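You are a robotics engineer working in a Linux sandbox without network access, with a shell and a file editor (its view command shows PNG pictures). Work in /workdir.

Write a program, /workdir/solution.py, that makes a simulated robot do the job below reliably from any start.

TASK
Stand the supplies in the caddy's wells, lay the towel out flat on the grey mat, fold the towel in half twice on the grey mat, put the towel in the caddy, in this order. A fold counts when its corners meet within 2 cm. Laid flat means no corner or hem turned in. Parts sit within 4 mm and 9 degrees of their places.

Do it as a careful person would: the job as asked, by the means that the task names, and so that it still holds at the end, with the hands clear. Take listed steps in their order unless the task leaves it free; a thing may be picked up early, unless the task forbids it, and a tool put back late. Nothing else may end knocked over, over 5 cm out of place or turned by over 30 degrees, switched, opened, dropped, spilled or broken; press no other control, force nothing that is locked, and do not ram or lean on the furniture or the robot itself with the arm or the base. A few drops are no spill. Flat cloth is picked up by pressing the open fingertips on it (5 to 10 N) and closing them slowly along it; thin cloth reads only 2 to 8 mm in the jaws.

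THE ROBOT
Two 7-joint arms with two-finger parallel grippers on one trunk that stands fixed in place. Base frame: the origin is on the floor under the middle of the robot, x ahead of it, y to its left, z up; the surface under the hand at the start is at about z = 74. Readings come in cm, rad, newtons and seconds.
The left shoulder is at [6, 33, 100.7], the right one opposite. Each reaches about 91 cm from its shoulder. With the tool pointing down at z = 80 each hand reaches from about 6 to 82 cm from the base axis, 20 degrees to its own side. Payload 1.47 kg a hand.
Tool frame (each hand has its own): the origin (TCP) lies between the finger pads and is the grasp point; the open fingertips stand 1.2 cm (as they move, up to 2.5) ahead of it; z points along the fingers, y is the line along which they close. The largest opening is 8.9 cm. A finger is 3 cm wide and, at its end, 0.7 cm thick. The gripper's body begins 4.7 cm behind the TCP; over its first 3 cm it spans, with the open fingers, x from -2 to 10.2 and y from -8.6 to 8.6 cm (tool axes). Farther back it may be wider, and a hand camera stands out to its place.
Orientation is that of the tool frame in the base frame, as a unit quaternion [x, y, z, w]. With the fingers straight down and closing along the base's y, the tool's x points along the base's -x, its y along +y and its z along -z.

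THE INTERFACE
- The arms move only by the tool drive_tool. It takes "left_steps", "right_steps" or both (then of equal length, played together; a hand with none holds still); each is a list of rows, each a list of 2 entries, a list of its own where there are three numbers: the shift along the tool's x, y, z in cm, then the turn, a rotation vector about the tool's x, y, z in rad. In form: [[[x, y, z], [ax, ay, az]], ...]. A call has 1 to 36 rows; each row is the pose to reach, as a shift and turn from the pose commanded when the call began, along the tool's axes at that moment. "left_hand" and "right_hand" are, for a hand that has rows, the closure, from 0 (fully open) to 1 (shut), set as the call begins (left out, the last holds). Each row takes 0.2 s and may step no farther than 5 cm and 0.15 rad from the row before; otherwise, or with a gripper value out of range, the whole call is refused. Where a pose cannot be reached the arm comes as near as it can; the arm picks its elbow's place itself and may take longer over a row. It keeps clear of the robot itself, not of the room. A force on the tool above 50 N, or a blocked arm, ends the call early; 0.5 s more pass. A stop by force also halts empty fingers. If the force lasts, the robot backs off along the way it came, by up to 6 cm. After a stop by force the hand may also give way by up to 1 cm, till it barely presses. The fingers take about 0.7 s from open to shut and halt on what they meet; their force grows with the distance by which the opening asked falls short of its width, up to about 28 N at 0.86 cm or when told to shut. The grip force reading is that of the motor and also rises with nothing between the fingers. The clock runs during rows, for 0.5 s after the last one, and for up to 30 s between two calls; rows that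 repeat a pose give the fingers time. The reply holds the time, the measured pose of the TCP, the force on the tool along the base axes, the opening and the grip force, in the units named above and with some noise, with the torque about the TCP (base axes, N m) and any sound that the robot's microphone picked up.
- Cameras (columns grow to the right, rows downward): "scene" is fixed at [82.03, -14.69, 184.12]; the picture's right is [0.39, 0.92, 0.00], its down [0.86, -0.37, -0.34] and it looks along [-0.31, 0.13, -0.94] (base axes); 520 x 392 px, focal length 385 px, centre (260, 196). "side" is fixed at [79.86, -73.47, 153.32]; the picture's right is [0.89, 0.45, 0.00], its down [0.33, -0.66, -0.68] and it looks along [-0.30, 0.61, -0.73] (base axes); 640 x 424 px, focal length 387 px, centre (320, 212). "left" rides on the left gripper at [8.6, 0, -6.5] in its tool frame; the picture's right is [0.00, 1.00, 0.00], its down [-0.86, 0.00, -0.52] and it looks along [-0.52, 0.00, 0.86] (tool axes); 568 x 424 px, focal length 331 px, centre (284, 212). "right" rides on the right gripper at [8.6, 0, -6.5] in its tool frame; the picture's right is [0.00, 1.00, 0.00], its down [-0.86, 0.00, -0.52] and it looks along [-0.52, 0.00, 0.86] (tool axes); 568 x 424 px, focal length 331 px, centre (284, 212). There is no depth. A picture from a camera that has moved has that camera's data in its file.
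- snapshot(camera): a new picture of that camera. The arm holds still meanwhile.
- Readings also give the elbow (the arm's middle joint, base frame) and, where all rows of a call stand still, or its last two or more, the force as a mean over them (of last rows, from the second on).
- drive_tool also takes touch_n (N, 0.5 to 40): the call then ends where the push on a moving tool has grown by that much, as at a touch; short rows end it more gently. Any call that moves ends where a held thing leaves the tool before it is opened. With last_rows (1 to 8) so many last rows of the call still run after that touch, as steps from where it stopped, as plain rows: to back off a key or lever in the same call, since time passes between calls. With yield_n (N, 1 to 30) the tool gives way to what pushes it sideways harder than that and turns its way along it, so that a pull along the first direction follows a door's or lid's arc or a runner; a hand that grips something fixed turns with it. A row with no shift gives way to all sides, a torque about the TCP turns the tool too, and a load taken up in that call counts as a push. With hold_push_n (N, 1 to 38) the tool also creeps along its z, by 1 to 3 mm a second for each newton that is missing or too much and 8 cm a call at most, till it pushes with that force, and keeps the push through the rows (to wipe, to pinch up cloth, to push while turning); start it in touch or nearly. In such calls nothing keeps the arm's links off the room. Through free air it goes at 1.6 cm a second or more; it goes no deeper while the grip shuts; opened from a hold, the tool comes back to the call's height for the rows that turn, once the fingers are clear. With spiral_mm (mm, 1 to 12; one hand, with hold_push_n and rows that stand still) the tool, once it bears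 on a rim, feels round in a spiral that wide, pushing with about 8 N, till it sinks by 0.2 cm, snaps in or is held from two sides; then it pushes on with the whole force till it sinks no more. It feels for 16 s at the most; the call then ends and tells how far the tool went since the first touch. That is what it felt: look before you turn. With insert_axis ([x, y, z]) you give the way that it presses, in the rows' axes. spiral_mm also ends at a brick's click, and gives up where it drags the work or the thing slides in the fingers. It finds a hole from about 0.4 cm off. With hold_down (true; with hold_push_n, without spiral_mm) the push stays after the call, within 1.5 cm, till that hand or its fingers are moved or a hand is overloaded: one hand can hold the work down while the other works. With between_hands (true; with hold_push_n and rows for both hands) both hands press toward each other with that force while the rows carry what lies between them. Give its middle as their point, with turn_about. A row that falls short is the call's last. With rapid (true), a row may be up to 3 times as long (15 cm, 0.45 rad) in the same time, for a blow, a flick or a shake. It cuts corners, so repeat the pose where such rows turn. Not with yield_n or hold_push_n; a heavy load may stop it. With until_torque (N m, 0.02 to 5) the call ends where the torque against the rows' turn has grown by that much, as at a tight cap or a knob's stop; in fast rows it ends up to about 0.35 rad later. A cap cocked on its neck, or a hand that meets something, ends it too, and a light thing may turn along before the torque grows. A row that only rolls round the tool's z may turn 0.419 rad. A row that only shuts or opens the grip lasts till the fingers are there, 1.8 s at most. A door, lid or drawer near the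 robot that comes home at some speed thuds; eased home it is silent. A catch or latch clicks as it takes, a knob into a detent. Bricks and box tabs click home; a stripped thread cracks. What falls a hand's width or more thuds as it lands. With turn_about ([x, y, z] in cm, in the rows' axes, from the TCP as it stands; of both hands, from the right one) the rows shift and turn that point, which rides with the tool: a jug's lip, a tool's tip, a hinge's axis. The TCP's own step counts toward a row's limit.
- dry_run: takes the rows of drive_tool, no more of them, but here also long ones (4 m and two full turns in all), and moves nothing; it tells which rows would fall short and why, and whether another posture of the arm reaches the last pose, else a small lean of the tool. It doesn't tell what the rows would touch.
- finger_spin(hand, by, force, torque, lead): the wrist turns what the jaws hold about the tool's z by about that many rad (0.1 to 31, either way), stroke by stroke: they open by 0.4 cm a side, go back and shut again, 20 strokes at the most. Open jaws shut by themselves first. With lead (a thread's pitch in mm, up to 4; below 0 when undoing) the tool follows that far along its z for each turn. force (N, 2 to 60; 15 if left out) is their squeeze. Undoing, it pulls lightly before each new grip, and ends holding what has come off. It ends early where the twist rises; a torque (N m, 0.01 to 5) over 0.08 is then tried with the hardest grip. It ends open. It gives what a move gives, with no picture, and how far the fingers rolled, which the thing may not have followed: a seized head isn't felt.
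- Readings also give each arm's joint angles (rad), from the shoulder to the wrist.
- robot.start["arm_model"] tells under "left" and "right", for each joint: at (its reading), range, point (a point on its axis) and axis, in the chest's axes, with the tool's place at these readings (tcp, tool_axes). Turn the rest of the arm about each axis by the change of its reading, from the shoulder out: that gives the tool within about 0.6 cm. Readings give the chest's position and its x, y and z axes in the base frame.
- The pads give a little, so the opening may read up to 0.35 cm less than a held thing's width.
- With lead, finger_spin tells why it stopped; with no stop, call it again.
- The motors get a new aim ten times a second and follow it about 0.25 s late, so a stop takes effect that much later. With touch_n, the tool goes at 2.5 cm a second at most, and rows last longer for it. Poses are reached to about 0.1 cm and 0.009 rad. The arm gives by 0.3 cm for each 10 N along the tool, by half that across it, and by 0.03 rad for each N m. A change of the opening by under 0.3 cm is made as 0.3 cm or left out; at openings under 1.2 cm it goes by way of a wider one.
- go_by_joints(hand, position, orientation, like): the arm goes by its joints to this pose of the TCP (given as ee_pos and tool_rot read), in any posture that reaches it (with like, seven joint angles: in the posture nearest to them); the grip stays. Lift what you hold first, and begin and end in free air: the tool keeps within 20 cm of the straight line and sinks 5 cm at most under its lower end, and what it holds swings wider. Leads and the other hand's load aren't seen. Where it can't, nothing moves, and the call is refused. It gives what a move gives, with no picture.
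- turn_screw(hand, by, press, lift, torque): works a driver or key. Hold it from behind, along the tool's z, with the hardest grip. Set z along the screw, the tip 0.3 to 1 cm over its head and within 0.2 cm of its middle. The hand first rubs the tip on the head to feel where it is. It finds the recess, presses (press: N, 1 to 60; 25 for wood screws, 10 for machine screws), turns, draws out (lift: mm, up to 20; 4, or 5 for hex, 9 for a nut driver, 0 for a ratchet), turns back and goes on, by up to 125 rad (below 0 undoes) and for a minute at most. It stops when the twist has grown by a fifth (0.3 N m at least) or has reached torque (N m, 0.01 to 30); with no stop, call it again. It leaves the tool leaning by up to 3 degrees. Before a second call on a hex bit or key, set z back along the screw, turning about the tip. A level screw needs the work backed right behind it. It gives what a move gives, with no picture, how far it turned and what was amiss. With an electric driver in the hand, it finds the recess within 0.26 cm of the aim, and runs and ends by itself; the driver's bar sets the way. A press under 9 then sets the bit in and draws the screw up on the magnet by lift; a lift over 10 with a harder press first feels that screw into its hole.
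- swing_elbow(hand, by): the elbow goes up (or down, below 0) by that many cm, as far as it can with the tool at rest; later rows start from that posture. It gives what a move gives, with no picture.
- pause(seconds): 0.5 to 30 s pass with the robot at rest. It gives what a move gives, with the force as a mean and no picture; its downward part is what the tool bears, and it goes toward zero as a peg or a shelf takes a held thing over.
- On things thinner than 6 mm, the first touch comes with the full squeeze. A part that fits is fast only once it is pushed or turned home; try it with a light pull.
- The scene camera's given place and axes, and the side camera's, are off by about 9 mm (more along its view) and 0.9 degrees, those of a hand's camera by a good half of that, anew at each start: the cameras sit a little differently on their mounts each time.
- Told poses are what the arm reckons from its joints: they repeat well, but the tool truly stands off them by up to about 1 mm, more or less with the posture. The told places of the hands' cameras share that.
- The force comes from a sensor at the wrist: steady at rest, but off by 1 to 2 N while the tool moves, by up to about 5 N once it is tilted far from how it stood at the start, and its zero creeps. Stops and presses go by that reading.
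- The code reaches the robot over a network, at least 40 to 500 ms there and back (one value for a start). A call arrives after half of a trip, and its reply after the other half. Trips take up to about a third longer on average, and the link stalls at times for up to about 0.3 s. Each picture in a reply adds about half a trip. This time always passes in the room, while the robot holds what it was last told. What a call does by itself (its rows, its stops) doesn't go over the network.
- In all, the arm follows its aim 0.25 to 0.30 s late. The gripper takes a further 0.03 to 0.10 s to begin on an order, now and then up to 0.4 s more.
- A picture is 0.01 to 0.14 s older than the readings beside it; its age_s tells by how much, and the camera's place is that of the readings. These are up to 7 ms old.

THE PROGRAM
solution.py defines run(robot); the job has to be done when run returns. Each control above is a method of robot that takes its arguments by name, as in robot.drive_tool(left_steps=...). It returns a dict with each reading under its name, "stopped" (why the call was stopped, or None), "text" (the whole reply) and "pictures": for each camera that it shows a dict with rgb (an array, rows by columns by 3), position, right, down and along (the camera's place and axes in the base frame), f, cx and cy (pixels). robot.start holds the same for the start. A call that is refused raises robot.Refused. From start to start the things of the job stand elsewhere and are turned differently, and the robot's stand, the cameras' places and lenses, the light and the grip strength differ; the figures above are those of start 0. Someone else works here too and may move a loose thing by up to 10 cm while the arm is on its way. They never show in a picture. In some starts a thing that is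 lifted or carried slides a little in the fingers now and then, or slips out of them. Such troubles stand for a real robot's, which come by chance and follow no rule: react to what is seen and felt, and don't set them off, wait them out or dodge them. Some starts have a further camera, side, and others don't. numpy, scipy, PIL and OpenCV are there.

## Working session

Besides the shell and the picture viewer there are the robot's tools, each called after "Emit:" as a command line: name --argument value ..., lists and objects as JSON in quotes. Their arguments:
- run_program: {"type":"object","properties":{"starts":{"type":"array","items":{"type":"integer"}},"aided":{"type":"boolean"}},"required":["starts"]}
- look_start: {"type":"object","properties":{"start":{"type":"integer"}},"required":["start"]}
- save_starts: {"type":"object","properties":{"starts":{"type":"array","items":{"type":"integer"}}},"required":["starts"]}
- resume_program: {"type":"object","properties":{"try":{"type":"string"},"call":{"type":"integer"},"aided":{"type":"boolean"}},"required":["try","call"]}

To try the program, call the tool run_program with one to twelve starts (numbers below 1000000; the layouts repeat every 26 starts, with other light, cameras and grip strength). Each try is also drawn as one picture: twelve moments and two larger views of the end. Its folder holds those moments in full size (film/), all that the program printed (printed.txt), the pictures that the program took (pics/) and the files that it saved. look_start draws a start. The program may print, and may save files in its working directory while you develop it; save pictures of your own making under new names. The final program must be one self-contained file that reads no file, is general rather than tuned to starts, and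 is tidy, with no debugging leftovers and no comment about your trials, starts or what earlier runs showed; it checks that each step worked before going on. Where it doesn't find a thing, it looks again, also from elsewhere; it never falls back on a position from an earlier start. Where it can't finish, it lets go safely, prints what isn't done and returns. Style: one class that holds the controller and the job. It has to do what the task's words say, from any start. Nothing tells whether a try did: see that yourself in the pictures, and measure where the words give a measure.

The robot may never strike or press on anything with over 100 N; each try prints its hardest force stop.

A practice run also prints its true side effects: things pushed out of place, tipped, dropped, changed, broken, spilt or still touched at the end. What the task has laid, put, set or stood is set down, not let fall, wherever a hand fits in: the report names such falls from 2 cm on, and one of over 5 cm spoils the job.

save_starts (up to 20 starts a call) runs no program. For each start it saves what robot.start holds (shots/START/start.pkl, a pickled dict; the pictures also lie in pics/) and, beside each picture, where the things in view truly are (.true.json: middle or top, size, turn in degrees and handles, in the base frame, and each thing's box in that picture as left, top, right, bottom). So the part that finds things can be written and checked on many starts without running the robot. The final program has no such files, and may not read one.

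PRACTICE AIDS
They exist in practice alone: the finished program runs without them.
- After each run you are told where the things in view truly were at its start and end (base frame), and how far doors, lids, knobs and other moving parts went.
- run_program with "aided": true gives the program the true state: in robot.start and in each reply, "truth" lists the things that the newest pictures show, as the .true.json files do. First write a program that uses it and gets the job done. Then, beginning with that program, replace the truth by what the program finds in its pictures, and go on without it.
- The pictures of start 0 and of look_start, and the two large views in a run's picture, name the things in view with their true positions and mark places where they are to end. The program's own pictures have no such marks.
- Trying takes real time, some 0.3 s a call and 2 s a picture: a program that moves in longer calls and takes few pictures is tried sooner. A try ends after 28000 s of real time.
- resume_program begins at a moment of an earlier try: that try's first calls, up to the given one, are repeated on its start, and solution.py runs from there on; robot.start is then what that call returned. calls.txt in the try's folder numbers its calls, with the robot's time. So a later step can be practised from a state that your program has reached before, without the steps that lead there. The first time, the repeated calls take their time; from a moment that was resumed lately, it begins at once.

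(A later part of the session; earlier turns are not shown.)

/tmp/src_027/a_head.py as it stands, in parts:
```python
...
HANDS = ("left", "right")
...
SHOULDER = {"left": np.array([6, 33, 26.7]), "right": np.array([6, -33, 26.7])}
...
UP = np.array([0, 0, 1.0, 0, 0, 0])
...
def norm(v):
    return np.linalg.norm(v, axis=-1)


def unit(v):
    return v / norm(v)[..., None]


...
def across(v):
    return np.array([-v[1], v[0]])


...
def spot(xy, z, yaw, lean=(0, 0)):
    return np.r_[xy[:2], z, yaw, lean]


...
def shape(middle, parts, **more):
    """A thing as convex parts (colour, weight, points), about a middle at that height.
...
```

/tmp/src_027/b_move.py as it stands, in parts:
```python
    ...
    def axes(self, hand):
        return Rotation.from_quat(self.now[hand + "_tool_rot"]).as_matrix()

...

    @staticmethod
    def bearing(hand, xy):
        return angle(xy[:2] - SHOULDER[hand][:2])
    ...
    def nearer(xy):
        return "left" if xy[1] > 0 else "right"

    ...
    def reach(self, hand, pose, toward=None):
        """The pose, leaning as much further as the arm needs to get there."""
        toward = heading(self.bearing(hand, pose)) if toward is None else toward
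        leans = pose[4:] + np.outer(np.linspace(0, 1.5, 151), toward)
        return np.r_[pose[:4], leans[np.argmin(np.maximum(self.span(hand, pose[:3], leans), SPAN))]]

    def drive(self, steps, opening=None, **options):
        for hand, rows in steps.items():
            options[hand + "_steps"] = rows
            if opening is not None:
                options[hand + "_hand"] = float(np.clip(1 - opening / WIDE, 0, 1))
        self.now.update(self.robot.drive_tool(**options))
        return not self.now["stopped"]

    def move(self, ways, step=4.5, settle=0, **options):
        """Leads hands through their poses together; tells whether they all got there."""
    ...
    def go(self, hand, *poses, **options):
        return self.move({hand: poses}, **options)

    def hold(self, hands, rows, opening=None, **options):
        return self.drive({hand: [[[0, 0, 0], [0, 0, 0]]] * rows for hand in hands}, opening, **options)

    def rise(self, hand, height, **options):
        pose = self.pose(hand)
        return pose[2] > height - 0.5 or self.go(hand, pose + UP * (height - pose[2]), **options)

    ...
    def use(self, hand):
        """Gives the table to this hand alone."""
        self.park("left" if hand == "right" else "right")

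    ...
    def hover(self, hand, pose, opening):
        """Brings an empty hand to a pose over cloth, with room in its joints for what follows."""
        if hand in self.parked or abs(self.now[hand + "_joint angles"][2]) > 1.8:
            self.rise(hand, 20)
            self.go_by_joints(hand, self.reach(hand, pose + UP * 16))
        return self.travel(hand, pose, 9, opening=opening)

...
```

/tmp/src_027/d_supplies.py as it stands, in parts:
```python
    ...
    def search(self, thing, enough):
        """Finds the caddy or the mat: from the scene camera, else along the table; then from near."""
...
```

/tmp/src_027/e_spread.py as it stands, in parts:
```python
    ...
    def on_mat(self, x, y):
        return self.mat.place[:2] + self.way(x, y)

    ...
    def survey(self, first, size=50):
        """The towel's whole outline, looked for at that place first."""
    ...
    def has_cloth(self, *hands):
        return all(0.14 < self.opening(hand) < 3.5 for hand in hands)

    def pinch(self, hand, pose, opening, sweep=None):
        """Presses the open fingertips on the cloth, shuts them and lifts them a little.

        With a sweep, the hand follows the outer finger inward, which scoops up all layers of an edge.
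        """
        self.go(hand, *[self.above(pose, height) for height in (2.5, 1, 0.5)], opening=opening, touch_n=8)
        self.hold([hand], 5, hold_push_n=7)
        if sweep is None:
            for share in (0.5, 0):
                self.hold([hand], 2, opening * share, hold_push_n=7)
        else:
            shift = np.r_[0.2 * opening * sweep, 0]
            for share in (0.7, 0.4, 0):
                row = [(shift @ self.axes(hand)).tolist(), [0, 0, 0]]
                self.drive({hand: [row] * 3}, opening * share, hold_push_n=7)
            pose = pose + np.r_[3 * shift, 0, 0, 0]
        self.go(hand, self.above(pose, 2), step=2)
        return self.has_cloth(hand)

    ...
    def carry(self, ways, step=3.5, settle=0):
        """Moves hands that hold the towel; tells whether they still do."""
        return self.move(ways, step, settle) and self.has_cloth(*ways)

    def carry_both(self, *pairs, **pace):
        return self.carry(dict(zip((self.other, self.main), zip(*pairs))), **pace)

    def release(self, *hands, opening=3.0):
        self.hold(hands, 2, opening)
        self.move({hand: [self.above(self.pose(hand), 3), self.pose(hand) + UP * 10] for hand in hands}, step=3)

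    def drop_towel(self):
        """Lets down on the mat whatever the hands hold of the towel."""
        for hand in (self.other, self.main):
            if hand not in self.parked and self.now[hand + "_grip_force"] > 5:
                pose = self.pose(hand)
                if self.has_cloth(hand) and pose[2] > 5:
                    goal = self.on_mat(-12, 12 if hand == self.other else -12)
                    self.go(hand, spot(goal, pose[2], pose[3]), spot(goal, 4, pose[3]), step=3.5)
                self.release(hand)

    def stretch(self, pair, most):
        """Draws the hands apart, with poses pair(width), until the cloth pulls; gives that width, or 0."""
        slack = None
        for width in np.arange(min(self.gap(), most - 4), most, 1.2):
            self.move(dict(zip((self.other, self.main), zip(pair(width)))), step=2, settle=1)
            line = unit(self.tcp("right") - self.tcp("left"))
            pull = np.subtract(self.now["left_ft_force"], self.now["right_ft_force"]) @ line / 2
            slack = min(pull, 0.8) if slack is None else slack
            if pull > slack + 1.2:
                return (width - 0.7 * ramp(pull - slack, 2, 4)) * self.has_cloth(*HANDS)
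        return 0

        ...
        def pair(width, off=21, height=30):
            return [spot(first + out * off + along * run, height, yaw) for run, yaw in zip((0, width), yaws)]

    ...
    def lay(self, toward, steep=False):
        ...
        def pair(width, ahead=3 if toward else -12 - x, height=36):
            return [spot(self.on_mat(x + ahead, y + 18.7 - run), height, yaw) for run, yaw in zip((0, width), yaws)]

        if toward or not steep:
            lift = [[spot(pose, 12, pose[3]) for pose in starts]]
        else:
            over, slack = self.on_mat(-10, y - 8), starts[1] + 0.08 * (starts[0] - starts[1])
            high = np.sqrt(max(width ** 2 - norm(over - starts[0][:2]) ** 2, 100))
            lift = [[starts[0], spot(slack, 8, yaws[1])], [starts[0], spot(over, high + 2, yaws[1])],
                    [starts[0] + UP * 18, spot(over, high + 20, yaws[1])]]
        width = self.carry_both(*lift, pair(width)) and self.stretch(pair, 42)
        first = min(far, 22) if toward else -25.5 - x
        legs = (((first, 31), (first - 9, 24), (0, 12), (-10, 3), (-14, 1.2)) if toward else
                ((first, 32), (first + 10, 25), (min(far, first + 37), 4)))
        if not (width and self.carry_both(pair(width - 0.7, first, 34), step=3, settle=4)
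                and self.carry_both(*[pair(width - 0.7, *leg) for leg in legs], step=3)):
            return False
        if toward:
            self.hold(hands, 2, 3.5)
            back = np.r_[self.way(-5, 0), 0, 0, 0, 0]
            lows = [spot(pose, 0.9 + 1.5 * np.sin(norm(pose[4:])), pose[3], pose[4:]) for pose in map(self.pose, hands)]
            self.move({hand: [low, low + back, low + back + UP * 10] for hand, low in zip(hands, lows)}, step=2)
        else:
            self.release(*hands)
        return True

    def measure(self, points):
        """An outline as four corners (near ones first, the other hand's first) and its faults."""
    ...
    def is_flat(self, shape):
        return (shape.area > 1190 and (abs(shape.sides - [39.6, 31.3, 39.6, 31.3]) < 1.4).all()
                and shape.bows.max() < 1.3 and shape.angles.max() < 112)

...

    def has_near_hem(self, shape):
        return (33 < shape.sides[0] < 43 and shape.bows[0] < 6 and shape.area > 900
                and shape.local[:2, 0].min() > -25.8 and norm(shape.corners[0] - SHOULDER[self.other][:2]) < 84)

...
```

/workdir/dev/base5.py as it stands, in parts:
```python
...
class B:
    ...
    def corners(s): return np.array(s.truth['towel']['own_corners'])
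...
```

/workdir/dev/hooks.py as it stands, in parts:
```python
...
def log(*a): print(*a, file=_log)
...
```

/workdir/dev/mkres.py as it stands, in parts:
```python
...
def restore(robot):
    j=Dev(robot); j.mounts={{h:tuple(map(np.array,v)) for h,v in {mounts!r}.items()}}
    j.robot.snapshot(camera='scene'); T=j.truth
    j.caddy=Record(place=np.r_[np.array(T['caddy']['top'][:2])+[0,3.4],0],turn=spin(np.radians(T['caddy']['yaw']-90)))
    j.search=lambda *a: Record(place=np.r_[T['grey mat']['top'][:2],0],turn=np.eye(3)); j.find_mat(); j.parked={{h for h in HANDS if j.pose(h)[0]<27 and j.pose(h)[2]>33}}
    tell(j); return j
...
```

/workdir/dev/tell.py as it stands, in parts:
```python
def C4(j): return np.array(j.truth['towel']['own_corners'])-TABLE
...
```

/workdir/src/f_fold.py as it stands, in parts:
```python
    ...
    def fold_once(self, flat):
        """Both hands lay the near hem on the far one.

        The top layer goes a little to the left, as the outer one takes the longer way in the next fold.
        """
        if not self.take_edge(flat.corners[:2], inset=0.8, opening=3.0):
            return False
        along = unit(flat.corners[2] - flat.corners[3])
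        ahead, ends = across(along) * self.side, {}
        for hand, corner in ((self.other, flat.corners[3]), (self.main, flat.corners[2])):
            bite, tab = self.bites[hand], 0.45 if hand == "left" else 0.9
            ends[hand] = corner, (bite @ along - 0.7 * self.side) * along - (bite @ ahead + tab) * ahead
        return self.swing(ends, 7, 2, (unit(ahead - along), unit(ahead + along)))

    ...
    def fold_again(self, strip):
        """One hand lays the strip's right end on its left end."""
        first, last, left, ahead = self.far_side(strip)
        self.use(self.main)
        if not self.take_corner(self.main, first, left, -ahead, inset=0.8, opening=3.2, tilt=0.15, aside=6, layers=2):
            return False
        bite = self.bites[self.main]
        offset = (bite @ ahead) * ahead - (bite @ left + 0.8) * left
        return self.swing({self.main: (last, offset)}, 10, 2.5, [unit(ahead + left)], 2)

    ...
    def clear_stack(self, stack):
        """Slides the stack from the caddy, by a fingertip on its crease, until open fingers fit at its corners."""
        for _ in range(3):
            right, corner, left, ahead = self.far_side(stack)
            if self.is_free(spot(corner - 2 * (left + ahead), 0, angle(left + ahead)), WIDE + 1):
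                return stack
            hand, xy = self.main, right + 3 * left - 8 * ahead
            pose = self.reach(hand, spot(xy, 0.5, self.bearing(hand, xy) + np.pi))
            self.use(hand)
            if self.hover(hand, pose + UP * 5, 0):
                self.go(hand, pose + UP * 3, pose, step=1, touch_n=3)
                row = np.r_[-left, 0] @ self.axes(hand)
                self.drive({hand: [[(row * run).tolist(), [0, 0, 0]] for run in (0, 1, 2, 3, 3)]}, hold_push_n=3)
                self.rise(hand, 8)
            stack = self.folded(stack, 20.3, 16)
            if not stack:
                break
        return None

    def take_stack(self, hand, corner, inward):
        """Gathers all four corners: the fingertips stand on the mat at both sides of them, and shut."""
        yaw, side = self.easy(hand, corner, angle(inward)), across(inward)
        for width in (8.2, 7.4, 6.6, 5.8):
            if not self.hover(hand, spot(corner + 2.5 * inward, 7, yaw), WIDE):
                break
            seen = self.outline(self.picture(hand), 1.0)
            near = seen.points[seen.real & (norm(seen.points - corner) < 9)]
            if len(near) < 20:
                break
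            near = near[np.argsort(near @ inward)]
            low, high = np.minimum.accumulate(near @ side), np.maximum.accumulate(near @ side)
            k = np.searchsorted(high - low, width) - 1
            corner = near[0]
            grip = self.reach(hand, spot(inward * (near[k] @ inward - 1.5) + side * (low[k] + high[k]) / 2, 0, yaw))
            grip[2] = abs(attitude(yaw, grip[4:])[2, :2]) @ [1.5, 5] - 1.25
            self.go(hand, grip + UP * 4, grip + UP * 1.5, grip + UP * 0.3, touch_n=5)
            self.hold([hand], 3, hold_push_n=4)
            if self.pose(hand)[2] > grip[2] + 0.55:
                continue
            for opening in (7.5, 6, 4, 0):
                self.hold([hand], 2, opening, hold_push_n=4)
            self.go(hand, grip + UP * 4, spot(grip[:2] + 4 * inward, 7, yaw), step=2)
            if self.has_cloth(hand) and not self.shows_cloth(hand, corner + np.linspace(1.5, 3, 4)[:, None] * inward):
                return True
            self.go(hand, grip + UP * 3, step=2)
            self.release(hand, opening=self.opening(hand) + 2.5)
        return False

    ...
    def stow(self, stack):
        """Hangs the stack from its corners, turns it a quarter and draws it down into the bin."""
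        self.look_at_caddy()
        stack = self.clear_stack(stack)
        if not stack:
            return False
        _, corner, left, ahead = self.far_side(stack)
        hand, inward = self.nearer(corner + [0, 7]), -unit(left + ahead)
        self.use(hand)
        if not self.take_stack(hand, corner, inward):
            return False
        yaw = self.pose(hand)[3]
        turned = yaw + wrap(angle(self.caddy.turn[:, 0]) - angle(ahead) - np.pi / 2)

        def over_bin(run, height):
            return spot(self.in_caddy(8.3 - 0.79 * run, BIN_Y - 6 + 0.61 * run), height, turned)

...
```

```bash
cd /workdir && ls runs | tail -30 && cat > dev/t19.py <<'E'
import re,glob,sys,numpy as np
for d in sorted(sum([glob.glob(f'runs/{r}_start*') for r in sys.argv[1:]],[])):
    try: L=open(d+'/log.txt').read()
    except: continue
    L=re.sub(r'\n (?=\[)',' ',L)
    last=''
    for l in L.split('\n'):
        if '>lay ' in l: last=l.strip()[5:]
        if '<measure' in l:
            g=lambda k: np.array([float(x) for x in re.findall(r'-?\d+\.?\d*',re.search(k+r'=(\[\[.*?\]\]|\[.*?\]|[\d.]+)',l).group(1))])
            s,b,a,ar,loc=g('sides'),g('bows'),g('angles'),g('area')[0],g('local').reshape(4,2)
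            if ar>1190 and (abs(s-[39.6,31.3,39.6,31.3])<1.4).all() and b.max()<1.3 and a.max()<112:
                e=loc[0]-loc[1]+loc[3]-loc[2]
                print(d[5:],int(d.split('start')[1].split('_')[0])%26,last[:10],loc.mean(0).round(1),'yaw%.0f'%np.degrees(np.arctan2(e[0],e[1])),'x',loc[:,0].min(),loc[:,0].max(),'y',loc[:,1].min(),loc[:,1].max())
E
python3 dev/t19.py 027 028
```

```text
026_start85
026_start87
026_start88
026_start91
026_start92
026_start95
027_start104
027_start105
027_start106
027_start107
027_start109
027_start110
027_start111
027_start113
027_start114
027_start117
027_start118
027_start121
028_start108
028_start112
028_start115
028_start116
028_start119
028_start120
028_start122
028_start124
028_start127
028_start128
028_start129
028_start143
027_start104 0 False True [-0.9 -0.5] yaw-6 x -18.59 16.64 y -21.63 20.38
027_start105 1 True [-1.4  2.1] yaw1 x -17.38 14.76 y -18.04 22.06
027_start106 2 True [-2.   4.5] yaw-4 x -18.74 15.13 y -16.01 25.15
027_start106 2 True [-0.8 -1.4] yaw1 x -16.99 15.36 y -21.21 18.44
027_start107 3 False [-1.   4.1] yaw3 x -18.03 15.81 y -16.42 24.2
027_start107 3 True [-3.   1.5] yaw3 x -19.46 13.73 y -19.08 21.46
027_start109 5 False True [-0.4  0.3] yaw-4 x -17.45 16.36 y -20.32 21.09
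027_start110 6 False [-0.4  2.2] yaw3 x -16.92 16.05 y -18.18 22.66
027_start110 6 False [-1.8  0.4] yaw0 x -17.5 14.01 y -19.34 20.19
027_start111 7 False [-1.9  2.1] yaw3 x -18.46 14.66 y -18.23 22.81
027_start111 7 True [-2.9  1.2] yaw-4 x -19.7 14.32 y -18.81 21.49
027_start113 9 False True [-0.9  2.6] yaw-1 x -16.37 14.82 y -17.51 22.41
027_start114 10 True [-1.4  1.9] yaw-2 x -17.58 14.91 y -18.04 22.14
027_start118 14 True [-1.4  1.6] yaw-1 x -17.51 14.76 y -18.17 21.94
027_start121 17 False [-1.6  1.4] yaw3 x -18.13 15.03 y -19.17 22.06
028_start108 4 True [-4.6  2.5] yaw-1 x -20.51 11.55 y -17.32 22.82
028_start108 4 True [-4.1 -1.3] yaw-0 x -20.02 11.89 y -21.31 18.92
028_start108 4 False True [-0.7  1.6] yaw-3 x -17.02 15.88 y -18.82 21.76
028_start112 8 True [-1.5  1. ] yaw1 x -17.44 14.61 y -19.22 20.98
028_start112 8 False True [-1.7  3.3] yaw-1 x -17.79 14.19 y -16.76 23.13
028_start112 8 True [-4.2  1.4] yaw-0 x -20.02 11.37 y -18.74 21.09
028_start115 11 False [-0.7 -0.6] yaw-4 x -18.14 16.11 y -21.14 19.79
028_start115 11 False True [-0.8  1.3] yaw-4 x -17.91 16.19 y -19.57 21.88
028_start116 12 False True [-2.2 -0. ] yaw-4 x -19.07 14.59 y -20.52 20.46
028_start116 12 False True [-1.   2.3] yaw-2 x -17.29 15.33 y -18.18 22.34
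028_start119 15 True [-1.9  2.3] yaw-3 x -18.26 14.89 y -18.27 23.59
028_start119 15 False [-0.7  1.7] yaw2 x -17.3 15.59 y -18.67 21.81
028_start120 16 True [-2.5  3.1] yaw-4 x -19.52 14.67 y -17.52 24.06
028_start120 16 True [-1.1 -1.6] yaw1 x -17.19 14.99 y -21.72 18.5
028_start120 16 False True [-0.9 -0.4] yaw-6 x -18.6 16.66 y -21.63 20.44
028_start122 18 False [-2.2  0.8] yaw-0 x -17.96 13.58 y -18.8 20.52
028_start122 18 False True [-1.3 -1.2] yaw-6 x -19.06 16.44 y -22.37 20.08
028_start124 20 True [-8.9 -0. ] yaw4 x -25.63 8.3 y -21.04 20.23
028_start124 20 False [-4.9  1. ] yaw1 x -20.86 11.07 y -18.81 21.08
028_start124 20 False [-4.3  0.9] yaw-1 x -20.24 11.59 y -19.12 20.5
028_start127 23 False True [0.4 2.7] yaw2 x -15.83 16.55 y -17.51 23.07
028_start127 23 True [-0.7  0. ] yaw1 x -16.78 15.4 y -19.99 19.92
028_start127 23 False True [-1.6  2.1] yaw1 x -17.91 14.64 y -17.9 22.24
028_start128 24 True [-0.9 -0.8] yaw-1 x -16.56 15.1 y -20.75 19.15
028_start128 24 False [-0.5 -0.3] yaw-0 x -16.14 15.16 y -20.1 19.4
028_start143 13 False True [-0.5  0.1] yaw-4 x -17.24 16.33 y -20.69 20.43
028_start143 13 True [-0.9  0.2] yaw-1 x -16.95 15.33 y -19.69 20.39
```

```bash
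cd /workdir && cp -r src /tmp/src_028 && python3 - <<'E'
import re
def sub(f,a,b):
    s=open(f).read(); assert s.count(a)==1,(f,a,s.count(a)); open(f,'w').write(s.replace(a,b))
e,f='src/e_spread.py','src/f_fold.py'
sub(e,'''            for share in (0.5, 0):
                self.hold([hand], 2, opening * share, hold_push_n=7)
''','''            self.hold([hand], 2, 0, hold_push_n=7)
''')
sub(f,'''        hand, inward = self.nearer(corner + [0, 7]), -unit(left + ahead)
''','''        hand, inward = "left" if norm(corner - SHOULDER["left"][:2]) < 69 else "right", -unit(left + ahead)
''')
sub(f,'''            grip = self.reach(hand, spot(inward * (near[k] @ inward - 1.5) + side * (low[k] + high[k]) / 2, 0, yaw))
''','''            middle = inward * (near[k] @ inward - 1.5) + side * (low[k] + high[k]) / 2
            grip = self.reach(hand, spot(middle, 0, yaw), -inward)
''')
sub(f,'bite @ along - 0.7 * self.side','bite @ along - 0.85 * self.side')
sub(f,'(bite @ left + 0.8) * left','(bite @ left + 0.9) * left')
sub(e,'''        for hand in (self.other, self.main):
            if hand not in self.parked and self.now[hand + "_grip_force"] > 5:
                pose = self.pose(hand)
                if self.has_cloth(hand) and pose[2] > 5:
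                    goal = self.on_mat(-12, 12 if hand == self.other else -12)
                    self.go(hand, spot(goal, pose[2], pose[3]), spot(goal, 4, pose[3]), step=3.5)
                self.release(hand)
''','''        ways = {}
        for hand, y in ((self.other, 12), (self.main, -12)):
            pose = self.pose(hand)
            if self.is_shut(hand) and self.has_cloth(hand) and pose[2] > 5:
                ways[hand] = [spot(self.on_mat(-12, y), height, pose[3]) for height in (pose[2], 4)]
            elif self.is_shut(hand):
                self.release(hand)
        if ways:
            self.move(ways, 3.5)
            self.release(*ways)

    def slide(self, moves):
        """Draws cloth along under shut fingertips; each hand is given a place and a shift."""
        poses = {hand: self.reach(hand, spot(xy, 0, self.bearing(hand, xy) + np.pi)) for hand, (xy, _) in moves.items()}
        if all(self.hover(hand, pose + UP * 5, 0) for hand, pose in poses.items()):
            for hand, pose in poses.items():
                self.go(hand, pose + UP * 3, pose, step=1, touch_n=2)
            shares = np.linspace(-0.2, 1.2, 12).clip(0, 1)
            self.drive({hand: [[(np.r_[share * shift, 0] @ self.axes(hand)).tolist(), [0, 0, 0]] for share in shares]
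                        for hand, (_, shift) in moves.items()}, hold_push_n=3)
            self.move({hand: [self.pose(hand) + UP * 8] for hand in moves})
''')
sub('src/b_move.py','''    @staticmethod
    def bearing''','''    def is_shut(self, hand):
        return hand not in self.parked and self.now[hand + "_grip_force"] > 5

    @staticmethod
    def bearing''') if '    @staticmethod\n    def bearing' in open('src/b_move.py').read() else None
sub(f,'''            hand, xy = self.main, right + 3 * left - 8 * ahead
            pose = self.reach(hand, spot(xy, 0.5, self.bearing(hand, xy) + np.pi))
            self.use(hand)
            if self.hover(hand, pose + UP * 5, 0):
                self.go(hand, pose + UP * 3, pose, step=1, touch_n=3)
                row = np.r_[-left, 0] @ self.axes(hand)
                self.drive({hand: [[(row * run).tolist(), [0, 0, 0]] for run in (0, 1, 2, 3, 3)]}, hold_push_n=3)
                self.rise(hand, 8)
''','''            self.use(self.main)
            self.slide({self.main: (right + 3 * left - 8 * ahead, -3 * left)})
''')
sub(e,'''        first = min(far, 22) if toward else -25.5 - x
        legs = (((first, 31), (first - 9, 24), (0, 12), (-10, 3), (-14, 1.2)) if toward else
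                ((first, 32), (first + 10, 25), (min(far, first + 37), 4)))
        if not (width and self.carry_both(pair(width - 0.7, first, 34), step=3, settle=4)
                and self.carry_both(*[pair(width - 0.7, *leg) for leg in legs], step=3)):
            return False
''','''        if not width:
            return False
        first = min(far, 22) if toward else -25.5 - x
        legs = (((first, 31), (first - 9, 24), (0, 12), (-10, 3), (-14, 1.2)) if toward else
                ((first + 10, 25), (min(far, first + 37), 4)))
        self.carry_both(pair(width - 0.7, first, 34 if toward else 33), step=3, settle=4)
        if not self.has_cloth(*hands) or not self.move_both(*[pair(width - 0.7, *leg) for leg in legs], step=3):
            return False
''')
sub(e,'''    def carry_both(self, *pairs, **pace):
        return self.carry(dict(zip((self.other, self.main), zip(*pairs))), **pace)
''','''    def move_both(self, *pairs, **pace):
        return self.move(dict(zip((self.other, self.main), zip(*pairs))), **pace)

    def carry_both(self, *pairs, step=3.5, settle=0):
        return self.move_both(*pairs, step=step, settle=settle) and self.has_cloth(*HANDS)
''')
sub(e,'''            self.move(dict(zip((self.other, self.main), zip(pair(width)))), step=2, settle=1)
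''','''            self.move_both(pair(width), step=2, settle=1)
''')
sub(e,'''    def has_near_hem(self''','''    def slide_to_bed(self, shape):
        """Both hands draw the flat towel to its place by its near corners."""
        middle = shape.corners.mean(0)
        left = unit([1, -1, -1, 1] @ shape.corners)
        ahead = -across(left) * self.side
        spots = {hand: middle - 12 * ahead + y * left for hand, y in ((self.other, 16), (self.main, -16))}
        self.slide({hand: (spots[hand], self.on_mat(*self.bed + [-12, y]) - spots[hand])
                    for hand, y in ((self.other, 16), (self.main, -16))})

    def has_near_hem(self''')
E
grep -n "is_shut" src/*; grep -n "def bearing" src/*; cat dev/mkres.py; cat dev/res_f2.py | head -30
```

```text
src/b_move.py:12:    def is_shut(self, hand):
src/e_spread.py:189:            if self.is_shut(hand) and self.has_cloth(hand) and pose[2] > 5:
src/e_spread.py:191:            elif self.is_shut(hand):
src/b_move.py:16:    def bearing(hand, xy):
import sys,re,pickle,glob,os; sys.path.insert(0,'/workdir')
import numpy as np
run,body=sys.argv[1],sys.argv[2]
p=pickle.load(open(sorted(glob.glob(f'runs/{run}/snap*.pkl'))[-1],'rb'))
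mounts={h:[np.array(x).tolist() for x in v] for h,v in p['mounts'].items()}
src=''.join(open(f).read() for f in sorted(glob.glob('src/*.py')))+open('dev/hooks.py').read()+open('dev/tell.py').read()+f'''
def restore(robot):
    j=Dev(robot); j.mounts={{h:tuple(map(np.array,v)) for h,v in {mounts!r}.items()}}
    j.robot.snapshot(camera='scene'); T=j.truth
    j.caddy=Record(place=np.r_[np.array(T['caddy']['top'][:2])+[0,3.4],0],turn=spin(np.radians(T['caddy']['yaw']-90)))
    j.search=lambda *a: Record(place=np.r_[T['grey mat']['top'][:2],0],turn=np.eye(3)); j.find_mat(); j.parked={{h for h in HANDS if j.pose(h)[0]<27 and j.pose(h)[2]>33}}
    tell(j); return j
'''+open(f'dev/{body}.py').read()
open('solution.py','w').write(src); compile(src,'s','exec')
def variant():
    import fcntl,json
    with open('/workdir/dev/queue.txt','r+') as f:
        fcntl.flock(f,fcntl.LOCK_EX); L=f.read().splitlines(); f.seek(0); f.truncate(); f.write('\n'.join(L[1:])+'\n')
    print(L[0],'at',time.strftime('%M:%S')); return eval('dict('+L[0]+')')
def stow(self, stack, hang=-.6, end=0., low=1.0, opens=(3,4.5,6), pos=(7.0,-5.3), **k):
    _, corner, left, ahead = self.far_side(stack)
    hand, inward = self.nearer(corner + [0, 7]), -unit(left + ahead)
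    self.use(hand)
    if not self.take_stack(hand, corner, inward):
        return False
    yaw = self.pose(hand)[3]
    turned = yaw + wrap(angle(self.caddy.turn[:, 0]) - angle(ahead) - np.pi / 2)
    def over_bin(run, height, lean=0.0):
        back = self.caddy.turn[:2, :2] @ [-0.79, 0.61]
        return spot(self.in_caddy(pos[0], BIN_Y + pos[1])[:2] + back * run, height, turned, back * lean)
    up = spot(corner + 20 * inward, 22, yaw, inward*hang), spot(corner + 24 * inward, 30, yaw, inward*hang)
    if not self.carry({hand: [*up, over_bin(21, 31, hang)]}, 3, settle=4): return False
    side_snap(self)
    down = over_bin(22, 28, hang), over_bin(22, 24, hang), over_bin(15, 18, hang), over_bin(3, low+2.5, (hang+end)/2), over_bin(0, low, end)
    if not self.carry({hand: down}, 2): return False
    self.picture(hand); say('held',rel(self),np.round(self.now[hand+'_ft_force'],1))
    for o in opens[:-1]: self.hold([hand],2,o)
    self.release(hand, opening=opens[-1])
    return self.lies_in_bin(self.look_at_caddy())
def run(robot):
    v=variant(); g=v.get
    j=restore(robot); strip=j.measure(j.survey(j.on_mat(5,0),46))
    C=C4(j); far=np.argsort(-C[:,1]); L,R=far[:2],far[2:]
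    L=L[np.argsort(C[L,2])]; R=R[np.argsort(-C[R,2])]; j.order=[*L,*R]
```

```bash
cd /workdir && python3 - <<'E'
def sub(f,a,b):
    s=open(f).read(); assert s.count(a)==1,(f,a,s.count(a)); open(f,'w').write(s.replace(a,b))
e='src/e_spread.py'
sub(e,'''        middle = shape.corners.mean(0)
        left = unit([1, -1, -1, 1] @ shape.corners)
        ahead = -across(left) * self.side
        spots = {hand: middle - 12 * ahead + y * left for hand, y in ((self.other, 16), (self.main, -16))}
        self.slide({hand: (spots[hand], self.on_mat(*self.bed + [-12, y]) - spots[hand])
                    for hand, y in ((self.other, 16), (self.main, -16))})
''','''        aside, moves = unit([1, -1, -1, 1] @ shape.corners), {}
        for hand, y in ((self.other, 16), (self.main, -16)):
            xy = shape.corners.mean(0) + 12 * self.side * across(aside) + y * aside
            moves[hand] = xy, self.on_mat(*self.bed + [-12, y]) - xy
        self.slide(moves)
''')
E
grep -nE "<measure|>lay |<lay |SNAP" runs/028_start124/log.txt | grep -A3 "<lay " | cut -c1-200 | head -60; grep -n snapshot runs/028_start124/calls.txt | tail -45 | cut -c1-100
```

```text
479:  <lay True
485:  SNAP 48 right spread/survey wall=769 [-19.3 -16.9   0.3  12.4 -16.3   0.7  11.6  21.5   1.3 -13.9  22.    0.3] 0.89
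487: <measure {corners=[[ 35.49 -31.73]
501:    SNAP 49 left take_corner/spot_corner wall=776 [-19.3 -16.9   0.3  12.4 -16.3   0.7  11.6  21.5   1.3 -13.9  22.    0.3] 0.89
--
550: <lay True
558:  SNAP 51 right spread/survey wall=950 [-26.2 -18.5   0.4   5.  -21.4   0.7   8.4  18.    0.3 -23.1  20.1   0.3] 1.0
560:  SNAP 52 right spread/survey wall=953 [-26.2 -18.5   0.4   5.  -21.4   0.7   8.4  18.    0.3 -23.1  20.1   0.3] 1.0
562: <measure {corners=[[ 26.39 -33.57]
--
620: <lay False
631:  SNAP 55 right spread/survey wall=1104 [-22.8 -19.9   0.6   8.6 -20.2   0.3   6.2  19.    0.3 -21.8  19.7   0.3] 0.95
633: <measure {corners=[[ 27.82 -33.91]
647:    SNAP 56 left take_corner/spot_corner wall=1109 [-22.8 -19.9   0.6   8.6 -20.2   0.3   6.2  19.    0.3 -21.8  19.7   0.3] 0.95
--
693: <lay True
698:  SNAP 58 right spread/survey wall=1229 [ 10.5 -19.4   0.3 -21.3 -18.9   0.3 -20.1  20.8   0.8  11.1  19.6   0.8] 1.0
700: <measure {corners=[[ 29.23 -32.73]
714:    SNAP 59 left take_corner/spot_corner wall=1235 [ 10.5 -19.4   0.3 -21.3 -18.9   0.3 -20.1  20.8   0.8  11.1  19.6   0.8] 1.0
--
758: <lay True
763:  SNAP 61 right spread/survey wall=1364 [  8.  -17.    0.3 -23.6 -17.7   0.3 -24.8  20.6   0.6   1.3  21.1   0.9] 0.93
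765:  SNAP 62 right spread/survey wall=1366 [  8.  -17.    0.3 -23.6 -17.7   0.3 -24.8  20.6   0.6   1.3  21.1   0.9] 0.93
767: <measure {corners=[[ 24.92 -32.63]
--
827: <lay True
832:  SNAP 65 right spread/survey wall=1537 [-19.8 -19.7   0.3  11.5 -18.5   1.1  11.1  20.    0.3 -20.   20.1   0.3] 1.0
834: <measure {corners=[[ 29.38 -33.52]
848:    SNAP 66 left take_corner/spot_corner wall=1544 [-19.8 -19.7   0.3  11.5 -18.5   1.1  11.1  20.    0.3 -20.   20.1   0.3] 1.0
--
894: <lay False
905:  SNAP 68 right spread/survey wall=1774 [-12.6 -13.3   7.1 -15.8 -19.4   1.1  -5.5 -10.6   2.3  -4.3 -11.3   3.3] 0.2
907: <measure {corners=[[ 34.36 -53.01]
921:      SNAP 69 right take_corner/spot_corner wall=1778 [-12.6 -13.3   7.1 -15.8 -19.4   1.1  -5.5 -10.6   2.3  -4.3 -11.3   3.3] 0.2
--
1052:  <lay False
1067:  SNAP 77 right spread/survey wall=2470 [-12.3   5.6   0.3 -14.9  -5.9   2.  -13.6 -13.8   6.6  -8.1 -10.9   0.2] 0.26
1069: <measure {corners=[[ 29.48 -50.84]
1083:      SNAP 78 right take_corner/spot_corner wall=2474 [-12.3   5.6   0.3 -14.9  -5.9   2.  -13.6 -13.8   6.6  -8.1 -10.9   0.2] 0.26
--
1195:  <lay False
1210:  SNAP 84 right spread/survey wall=2916 [-10.9 -20.1   1.4 -16.5   4.7   0.3  -0.9 -11.2   0.3  -4.1 -10.2   1.9] 0.25
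1212: <measure {corners=[[ 28.62 -49.99]
1226:      SNAP 85 right take_corner/spot_corner wall=2920 [-10.9 -20.1   1.4 -16.5   4.7   0.3  -0.9 -11.2   0.3  -4.1 -10.2   1.9] 0.25
120:120 232.4 s snapshot
122:122 235.9 s snapshot
134:134 267.5 s snapshot
136:136 271.2 s snapshot
144:144 287.5 s snapshot
159:159 319.3 s snapshot
161:161 322.7 s snapshot
179:179 361.3 s snapshot
182:182 367.4 s snapshot
189:189 381.6 s snapshot
210:210 424.8 s snapshot
212:212 426.9 s snapshot
215:215 434.0 s snapshot
222:222 451.4 s snapshot
243:243 494.5 s snapshot
246:246 500.3 s snapshot
253:253 513.2 s snapshot
271:271 551.9 s snapshot
274:274 557.7 s snapshot
281:281 573.2 s snapshot
298:298 612.2 s snapshot
300:300 614.2 s snapshot
303:303 620.0 s snapshot
310:310 638.1 s snapshot
328:328 680.1 s snapshot
331:331 685.8 s snapshot
338:338 702.8 s snapshot
360:360 741.1 s snapshot
362:362 744.0 s snapshot
373:373 777.6 s snapshot
375:375 781.0 s snapshot
386:386 813.4 s snapshot
388:388 817.0 s snapshot
396:396 833.3 s snapshot
413:413 864.6 s snapshot
415:415 867.6 s snapshot
435:435 911.3 s snapshot
437:437 914.1 s snapshot
448:448 944.0 s snapshot
450:450 947.5 s snapshot
457:457 963.1 s snapshot
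473:473 991.8 s snapshot
475:475 995.2 s snapshot
498:498 1041.3 s snapshot
500:500 1044.1 s snapshot
```

```bash
cd /workdir && grep snapshot runs/028_start124/calls.txt | sed -n '53p' && cat > dev/res_sl.py <<'E'
def run(robot):
    j=restore(robot); bed=j.bed.copy()
    j.parked={'left'} if j.pose('left')[1]>40 else set()
    for d in ((0,0),(4,2),(0,0),(0,-3),(2,3),(0,0),None):
        s=j.measure(j.survey(j.on_mat(*j.bed)))
        e=s.local[0]-s.local[1]+s.local[3]-s.local[2]
        print('flat',j.is_flat(s),(s.local.mean(0)-j.bed).round(1),'yaw%.1f'%np.degrees(np.arctan2(e[0],e[1])),s.sides.round(1),s.bows.round(1),s.angles.round(),'a%.0f'%s.area,C4(j)[:,2].round(1),j.now['t'],j.notes)
        if d is None: break
        j.bed=bed+d; j.slide_to_bed(s)
E
python3 dev/mkres.py 028_start124 res_sl
```

```text
212 426.9 s snapshot
```

Emit:
resume_program --try "028_start124" --call 212 --aided true

```text
start 124: the program ran to its end; ended at 613 s after 73 calls; force stops 0; side effects: none; picture: runs/029_start124/film.png
truly, at the start (base frame, cm): receiver battery middle [62.4, 5.2, 76.8], turned 92.0 degrees; shaft oiler middle [29.1, 2.7, 78.1], turned -62.0 degrees; spares case middle [55.0, 3.0, 76.3], turned -164.0 degrees; grease pot middle [39.8, 5.1, 76.3], turned 91.0 degrees; cell tester middle [46.9, 2.3, 77.2], turned 133.0 degrees; towel middle [68.8, -21.1, 76.4], its own corners [[70.8, -13.6, 74.3], [61.6, -20.3, 74.5], [61.8, -33.4, 74.6], [75.1, -13.4, 76.4]], 22% lying open; grey mat top [49.0, -54.2, 74.0], turned 90.0 degrees; caddy top [39.5, -19.6, 74.4], turned 90.0 degrees; knurled nut middle [33.5, 21.0, 74.9], turned -90.0 degrees; scrap tray middle [50.5, 21.0, 75.5], turned -90.0 degrees; pond caddy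 middle [39.5, -16.2, 75.5], turned -90.0 degrees; chipped propeller middle [33.5, 28.0, 75.3], turned -90.0 degrees; knurled nut middle [33.5, 35.0, 74.9], turned -90.0 degrees
truly, at the end (base frame, cm): receiver battery middle [29.5, -5.4, 77.2], turned 179.0 degrees; shaft oiler middle [34.6, -5.4, 78.5], turned -122.0 degrees; spares case middle [39.5, -5.5, 76.7], turned -91.0 degrees; grease pot middle [44.5, -5.7, 76.7], turned 61.0 degrees; cell tester middle [49.5, -5.7, 77.6], turned -91.0 degrees; towel middle [41.2, -54.4, 74.3], its own corners [[26.3, -73.1, 74.4], [54.9, -75.1, 74.7], [57.4, -35.9, 74.3], [26.0, -33.9, 74.3]], 96% lying open; grey mat top [49.0, -54.2, 74.0], turned 90.0 degrees; caddy top [39.3, -19.4, 74.4], turned 89.0 degrees; propeller nozzle middle [36.5, 54.0, 75.8], turned -90.0 degrees; knurled nut middle [33.5, 35.0, 74.9], turned -90.0 degrees
100f flat True [-0.   0.2] yaw4.5 [38.5 30.8 39.8 31.5] [0.9 0.3 1.1 0.1] [93. 97. 98. 96.] a1227 [0.4 0.7 0.3 0.3] 428.7 []
99n flat False [-0.1 -0.2] yaw2.2 [38.8 29.8 39.7 31.6] [0.5 0.6 1.1 0.1] [93. 93. 97. 98.] a1219 [0.4 0.7 0.3 0.3] 457.2 []
92n flat False [-2.5 -1.4] yaw1.7 [38.9 26.5 39.5 28.9] [1.8 0.6 1.2 0.5] [ 93.  93.  97. 101.] a1147 [0.4 0.7 0.3 0.3] 487.9 []
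95n flat False [0.6 0. ] yaw1.0 [38.6 27.7 39.7 30.8] [0.5 0.4 1.2 0.4] [ 93.  93.  96. 100.] a1178 [0.4 0.7 0.3 0.3] 517.1 []
96n flat False [0.4 1.7] yaw0.2 [38.9 27.5 39.6 31.4] [0.3 1.2 1.4 0.7] [ 95.  94.  98. 100.] a1189 [0.4 0.7 0.3 0.3] 549.2 []
96n flat False [-1.2 -2.3] yaw2.1 [39.  28.2 39.4 30.3] [0.7 0.5 1.1 0.4] [93. 90. 96. 96.] a1186 [0.4 0.7 0.3 0.4] 580.5 []
96n flat False [0.5 0.3] yaw1.4 [39.  28.2 39.4 31.4] [0.4 0.4 1.  0.1] [94. 95. 98. 96.] a1199 [0.4 0.7 0.3 0.3] 613.3 []
```

```bash
cd /workdir && cat > dev/t19.py <<'E'
import re,glob,sys,numpy as np
rows=[]
for d in sorted(sum([glob.glob(f'runs/{r}_start*') for r in sys.argv[1:]],[])):
    try: L=open(d+'/log.txt').read()
    except: continue
    L=re.sub(r'\n (?=\[)',' ',L)
    last='';w=0;hands={};inlay=False;pin={};cor={}
    for l in L.split('\n'):
        if '>lay ' in l: last={'True':'T','False':'A','False True':'S'}[l.strip()[5:]];inlay=True
        if '<lay ' in l: inlay=False; ok='True' in l
        if '<stretch' in l: w=float(l.split()[-1])
        m=re.search(r'>spot_corner (\w+)',l)
        if m: h=m.group(1)[0]
        m=re.search(r'<spot_corner \[(.*)\]',l)
        if m: cor[h]=np.array(m.group(1).split(),float)
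        m=re.search(r'>pinch (\w)\w+ \[(.*?)\]',l)
        if m and m.group(1) in cor: pin[m.group(1)]=np.linalg.norm(np.array(m.group(2).split(),float)[:2]-cor[m.group(1)])
        m=re.search(r'drive (\w) n=\d+ t=\d+ o=None>[\d.]+ \[(.*?)\]',l)
        if m and inlay:
            p=np.array(m.group(2).split(),float)
            if p[2]<6: hands[m.group(1)]=p[:2]
        if '<measure' in l and last:
            g=lambda k: np.array([float(x) for x in re.findall(r'-?\d+\.?\d*',re.search(k+r'=(\[\[.*?\]\]|\[.*?\]|[\d.]+)',l).group(1))])
            s,b,a,ar,loc,C=g('sides'),g('bows'),g('angles'),g('area')[0],g('local').reshape(4,2),g('corners').reshape(4,2)
            if ar>1150 and ok and len(hands)==2:
                o,mn=('l','r') if C[0,1]>C[1,1] else ('r','l'); side=1 if o=='l' else -1
                k=(0,1) if last=='T' else (3,2)
                hem=C[list(k)].mean(0); mid=(hands['l']+hands['r'])/2
                print(d[5:],int(d.split('start')[1].split('_')[0])%26,last,'w',w,'bites %.1f %.1f'%(pin[o],pin[mn]),'mid',loc.mean(0).round(1),'hem-mid %.1f'%(side*(hem-mid)[1]),'all-mid %.1f'%(side*(C.mean(0)-mid)[1]),'corner-hand %.1f %.1f'%(side*(C[k[0]]-hands[o])[1],-side*(C[k[1]]-hands[mn])[1]))
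                rows.append(('TAS'.index(last),w,pin[o],pin[mn],side*(C.mean(0)-mid)[1],side*(C.mean(0)-hands[o])[1]))
            last=''
R=np.array(rows)
for t in range(3):
    r=R[R[:,0]==t]; print('TAS'[t],len(r),r.mean(0).round(2),r.std(0).round(2),np.corrcoef(r[:,2]-r[:,3],r[:,4])[0,1])
E
python3 dev/t19.py 026 027 028 | tail -70
```

```text
026_start87 9 T w 36.6 bites 1.8 1.8 mid [-2.1  1.4] hem-mid 0.2 all-mid 0.6 corner-hand 1.8 1.5
026_start87 9 A w 36.67 bites 1.0 1.0 mid [-1.3 -0.3] hem-mid 0.2 all-mid -1.1 corner-hand 1.4 0.9
026_start88 10 S w 35.96 bites 1.0 1.0 mid [0.7 1.1] hem-mid 0.3 all-mid 0.1 corner-hand 2.3 1.7
026_start88 10 T w 35.32 bites 1.8 1.8 mid [-1.9  2.8] hem-mid 0.8 all-mid 1.4 corner-hand 2.2 0.5
026_start88 10 A w 35.74 bites 1.8 1.8 mid [-0.6  3. ] hem-mid 0.8 all-mid 1.7 corner-hand 2.8 1.2
026_start88 10 T w 36.73 bites 2.3 1.8 mid [-1.3  1.8] hem-mid 0.9 all-mid 1.3 corner-hand 2.5 0.6
026_start88 10 S w 34.57 bites 1.0 1.0 mid [-0.5  2.9] hem-mid 1.3 all-mid 1.2 corner-hand 3.9 1.3
026_start88 10 T w 37.43 bites 1.8 1.8 mid [-1.7  0.1] hem-mid 0.1 all-mid -0.2 corner-hand 1.3 1.0
026_start91 13 A w 36.8 bites 1.0 1.0 mid [-1.6  1.5] hem-mid 0.3 all-mid 0.9 corner-hand 1.9 1.3
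026_start91 13 S w 34.38 bites 1.0 1.0 mid [-0.8  3.1] hem-mid 1.5 all-mid 1.3 corner-hand 4.1 1.2
026_start91 13 T w 38.13 bites 1.8 1.8 mid [-1.9  0.5] hem-mid 0.5 all-mid 0.5 corner-hand 1.4 0.4
026_start92 14 T w 34.99 bites 4.7 1.8 mid [-1.6  2.2] hem-mid 1.0 all-mid 0.7 corner-hand 3.6 1.6
026_start95 17 S w 33.57 bites 1.0 1.0 mid [0.4 0.6] hem-mid -0.1 all-mid -2.0 corner-hand 2.7 2.9
027_start104 0 S w 36.04 bites 1.0 1.0 mid [-0.9 -0.5] hem-mid -0.2 all-mid -1.6 corner-hand 1.6 2.0
027_start105 1 T w 36.61 bites 3.2 1.8 mid [-1.4  2.1] hem-mid 1.4 all-mid 1.5 corner-hand 3.3 0.5
027_start106 2 T w 34.31 bites 5.3 1.8 mid [-2.   4.5] hem-mid 1.6 all-mid 2.6 corner-hand 4.4 1.2
027_start106 2 T w 37.18 bites 2.3 1.8 mid [-0.8 -1.4] hem-mid 0.3 all-mid 0.3 corner-hand 1.7 1.1
027_start107 3 S w 33.79 bites 1.5 1.0 mid [0.5 2.2] hem-mid 1.2 all-mid 0.1 corner-hand 4.0 1.7
027_start107 3 T w 34.32 bites 1.8 1.8 mid [-3.3  4.3] hem-mid 0.7 all-mid 2.4 corner-hand 2.8 1.4
027_start107 3 A w 34.18 bites 1.8 1.8 mid [-1.   4.1] hem-mid 1.3 all-mid 2.1 corner-hand 4.1 1.5
027_start107 3 T w 34.62 bites 3.2 2.2 mid [-3.   1.5] hem-mid 0.5 all-mid -0.2 corner-hand 2.7 1.7
027_start109 5 S w 35.93 bites 1.0 1.0 mid [-0.4  0.3] hem-mid 0.2 all-mid -0.8 corner-hand 2.2 1.9
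027_start110 6 A w 36.62 bites 1.0 1.0 mid [-0.4  2.2] hem-mid 0.7 all-mid 1.4 corner-hand 2.2 0.9
027_start110 6 A w 37.69 bites 1.8 1.8 mid [-1.8  0.4] hem-mid 0.1 all-mid 0.0 corner-hand 1.3 1.1
027_start111 7 A w 38.21 bites 1.0 1.0 mid [-1.9  2.1] hem-mid 1.1 all-mid 2.1 corner-hand 1.8 -0.4
027_start111 7 T w 36.94 bites 1.8 1.8 mid [-2.9  1.2] hem-mid -0.2 all-mid 0.6 corner-hand 0.8 1.2
027_start113 9 S w 34.62 bites 1.0 1.0 mid [-0.9  2.6] hem-mid 1.0 all-mid 0.9 corner-hand 3.7 1.7
027_start114 10 T w 36.18 bites 2.3 1.8 mid [-1.4  1.9] hem-mid 0.7 all-mid 1.1 corner-hand 2.3 1.0
027_start117 13 T w 37.7 bites 2.3 1.8 mid [-1.7 -0.6] hem-mid -0.1 all-mid -0.7 corner-hand 1.1 1.2
027_start117 13 A w 37.82 bites 1.8 1.8 mid [-1.8 -1.1] hem-mid -0.7 all-mid -1.3 corner-hand 0.1 1.5
027_start117 13 T w 35.7 bites 2.2 1.8 mid [-3.8  2.7] hem-mid -0.4 all-mid 1.7 corner-hand 0.9 1.8
027_start117 13 A w 36.25 bites 1.8 1.8 mid [-1.5  1.1] hem-mid -1.2 all-mid 0.1 corner-hand 0.2 2.5
027_start117 13 T w 38.17 bites 1.8 1.8 mid [-1.7 -0.8] hem-mid -0.7 all-mid -0.7 corner-hand 0.3 1.7
027_start117 13 A w 37.89 bites 1.8 1.8 mid [-2.3 -0.5] hem-mid -0.3 all-mid -0.6 corner-hand 0.9 1.5
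027_start118 14 T w 35.92 bites 2.3 1.8 mid [-1.4  1.6] hem-mid 0.1 all-mid 0.6 corner-hand 1.9 1.6
027_start121 17 A w 38.99 bites 1.0 1.0 mid [-1.6  1.4] hem-mid 0.8 all-mid 1.8 corner-hand 1.3 -0.3
028_start108 4 T w 35.34 bites 2.8 1.8 mid [-4.6  2.5] hem-mid 0.5 all-mid 1.1 corner-hand 2.5 1.4
028_start108 4 T w 37.45 bites 1.8 1.8 mid [-4.1 -1.3] hem-mid -0.4 all-mid 0.0 corner-hand 0.9 1.8
028_start108 4 S w 34.48 bites 1.0 1.0 mid [-0.7  1.6] hem-mid 0.4 all-mid -0.4 corner-hand 3.0 2.3
028_start112 8 T w 37.82 bites 1.8 1.8 mid [-1.5  1. ] hem-mid 1.2 all-mid 0.8 corner-hand 2.2 -0.1
028_start112 8 S w 34.54 bites 1.0 1.0 mid [-1.7  3.3] hem-mid 1.8 all-mid 1.8 corner-hand 4.5 0.9
028_start112 8 T w 35.81 bites 1.8 1.8 mid [-4.2  1.4] hem-mid 0.7 all-mid 0.3 corner-hand 2.5 1.1
028_start115 11 A w 37.1 bites 1.8 1.8 mid [-0.7 -0.6] hem-mid -0.1 all-mid -1.2 corner-hand 1.1 1.4
028_start115 11 S w 35.23 bites 1.0 1.0 mid [-0.8  1.3] hem-mid 0.9 all-mid -0.2 corner-hand 2.9 1.2
028_start116 12 S w 36.25 bites 1.0 1.0 mid [-2.2 -0. ] hem-mid -0.1 all-mid -0.9 corner-hand 1.9 2.1
028_start116 12 S w 34.79 bites 1.0 1.0 mid [-1.   2.3] hem-mid 1.2 all-mid 0.6 corner-hand 3.7 1.3
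028_start119 15 T w 36.68 bites 2.3 1.8 mid [-1.9  2.3] hem-mid 0.4 all-mid 1.7 corner-hand 1.6 0.8
028_start119 15 T w 36.97 bites 1.8 1.8 mid [-2.7 -0.7] hem-mid 0.6 all-mid 0.2 corner-hand 1.4 0.3
028_start119 15 A w 36.55 bites 1.8 1.8 mid [-0.7  1.7] hem-mid 0.3 all-mid 0.9 corner-hand 2.1 1.4
028_start120 16 T w 36.11 bites 3.4 2.2 mid [-2.5  3.1] hem-mid 0.9 all-mid 2.1 corner-hand 2.7 0.8
028_start120 16 T w 37.39 bites 1.8 1.8 mid [-1.1 -1.6] hem-mid 0.3 all-mid -0.1 corner-hand 1.6 1.1
028_start120 16 S w 36.63 bites 1.0 1.0 mid [-0.9 -0.4] hem-mid 0.3 all-mid -1.0 corner-hand 2.1 1.4
028_start122 18 T w 34.01 bites 4.2 1.8 mid [-2.8  4.1] hem-mid 1.1 all-mid 2.1 corner-hand 3.6 1.4
028_start122 18 A w 36.21 bites 1.8 1.8 mid [-2.2  0.8] hem-mid 0.0 all-mid -0.1 corner-hand 1.7 1.7
028_start122 18 S w 37.0 bites 1.0 1.0 mid [-1.3 -1.2] hem-mid -0.2 all-mid -1.8 corner-hand 1.3 1.6
028_start124 20 T w 36.96 bites 2.0 1.8 mid [-8.9 -0. ] hem-mid 0.7 all-mid -0.6 corner-hand 1.5 0.2
028_start124 20 A w 37.36 bites 1.9 1.8 mid [-4.9  1. ] hem-mid 0.3 all-mid 0.7 corner-hand 1.5 0.8
028_start124 20 T w 34.79 bites 1.9 1.8 mid [-9.6  2.3] hem-mid 0.4 all-mid 0.7 corner-hand 2.5 1.6
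028_start124 20 A w 36.04 bites 1.8 1.8 mid [-4.3  0.9] hem-mid 0.0 all-mid -0.2 corner-hand 1.7 1.7
028_start127 23 S w 35.88 bites 1.0 1.0 mid [0.4 2.7] hem-mid 1.0 all-mid 1.6 corner-hand 2.9 1.0
028_start127 23 S w 37.26 bites 1.0 1.0 mid [-1.6  2.1] hem-mid 1.4 all-mid 1.8 corner-hand 2.8 -0.1
028_start128 24 S w 36.17 bites 1.0 1.1 mid [1.  0.4] hem-mid 0.0 all-mid -0.7 corner-hand 1.6 1.6
028_start128 24 T w 38.65 bites 1.8 1.8 mid [-0.9 -0.8] hem-mid -0.9 all-mid -0.7 corner-hand -0.2 1.7
028_start128 24 A w 37.53 bites 1.0 1.0 mid [-0.5 -0.3] hem-mid -0.6 all-mid -0.7 corner-hand 0.6 1.8
028_start143 13 S w 36.19 bites 1.0 1.0 mid [-0.5  0.1] hem-mid -0.1 all-mid -1.0 corner-hand 1.6 1.8
028_start143 13 S w 36.08 bites 1.0 1.0 mid [-0.7  1. ] hem-mid -0.0 all-mid 0.0 corner-hand 1.7 1.8
028_start143 13 T w 37.88 bites 1.8 1.8 mid [-0.9  0.2] hem-mid -0.2 all-mid 0.2 corner-hand 0.8 1.2
T 39 [  0.    36.57   2.35   1.85   0.7  -17.26] [0.   1.22 0.83 0.08 0.9  1.4 ] 0.536166969253829
A 24 [  1.    36.59   1.42   1.42   0.37 -17.59] [0.   1.21 0.42 0.42 1.09 1.25] 0.06491053474175097
S 27 [  2.    35.57   1.02   1.     0.1  -17.35] [0.   1.02 0.1  0.01 1.19 1.4 ] 0.021307704268534632
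```

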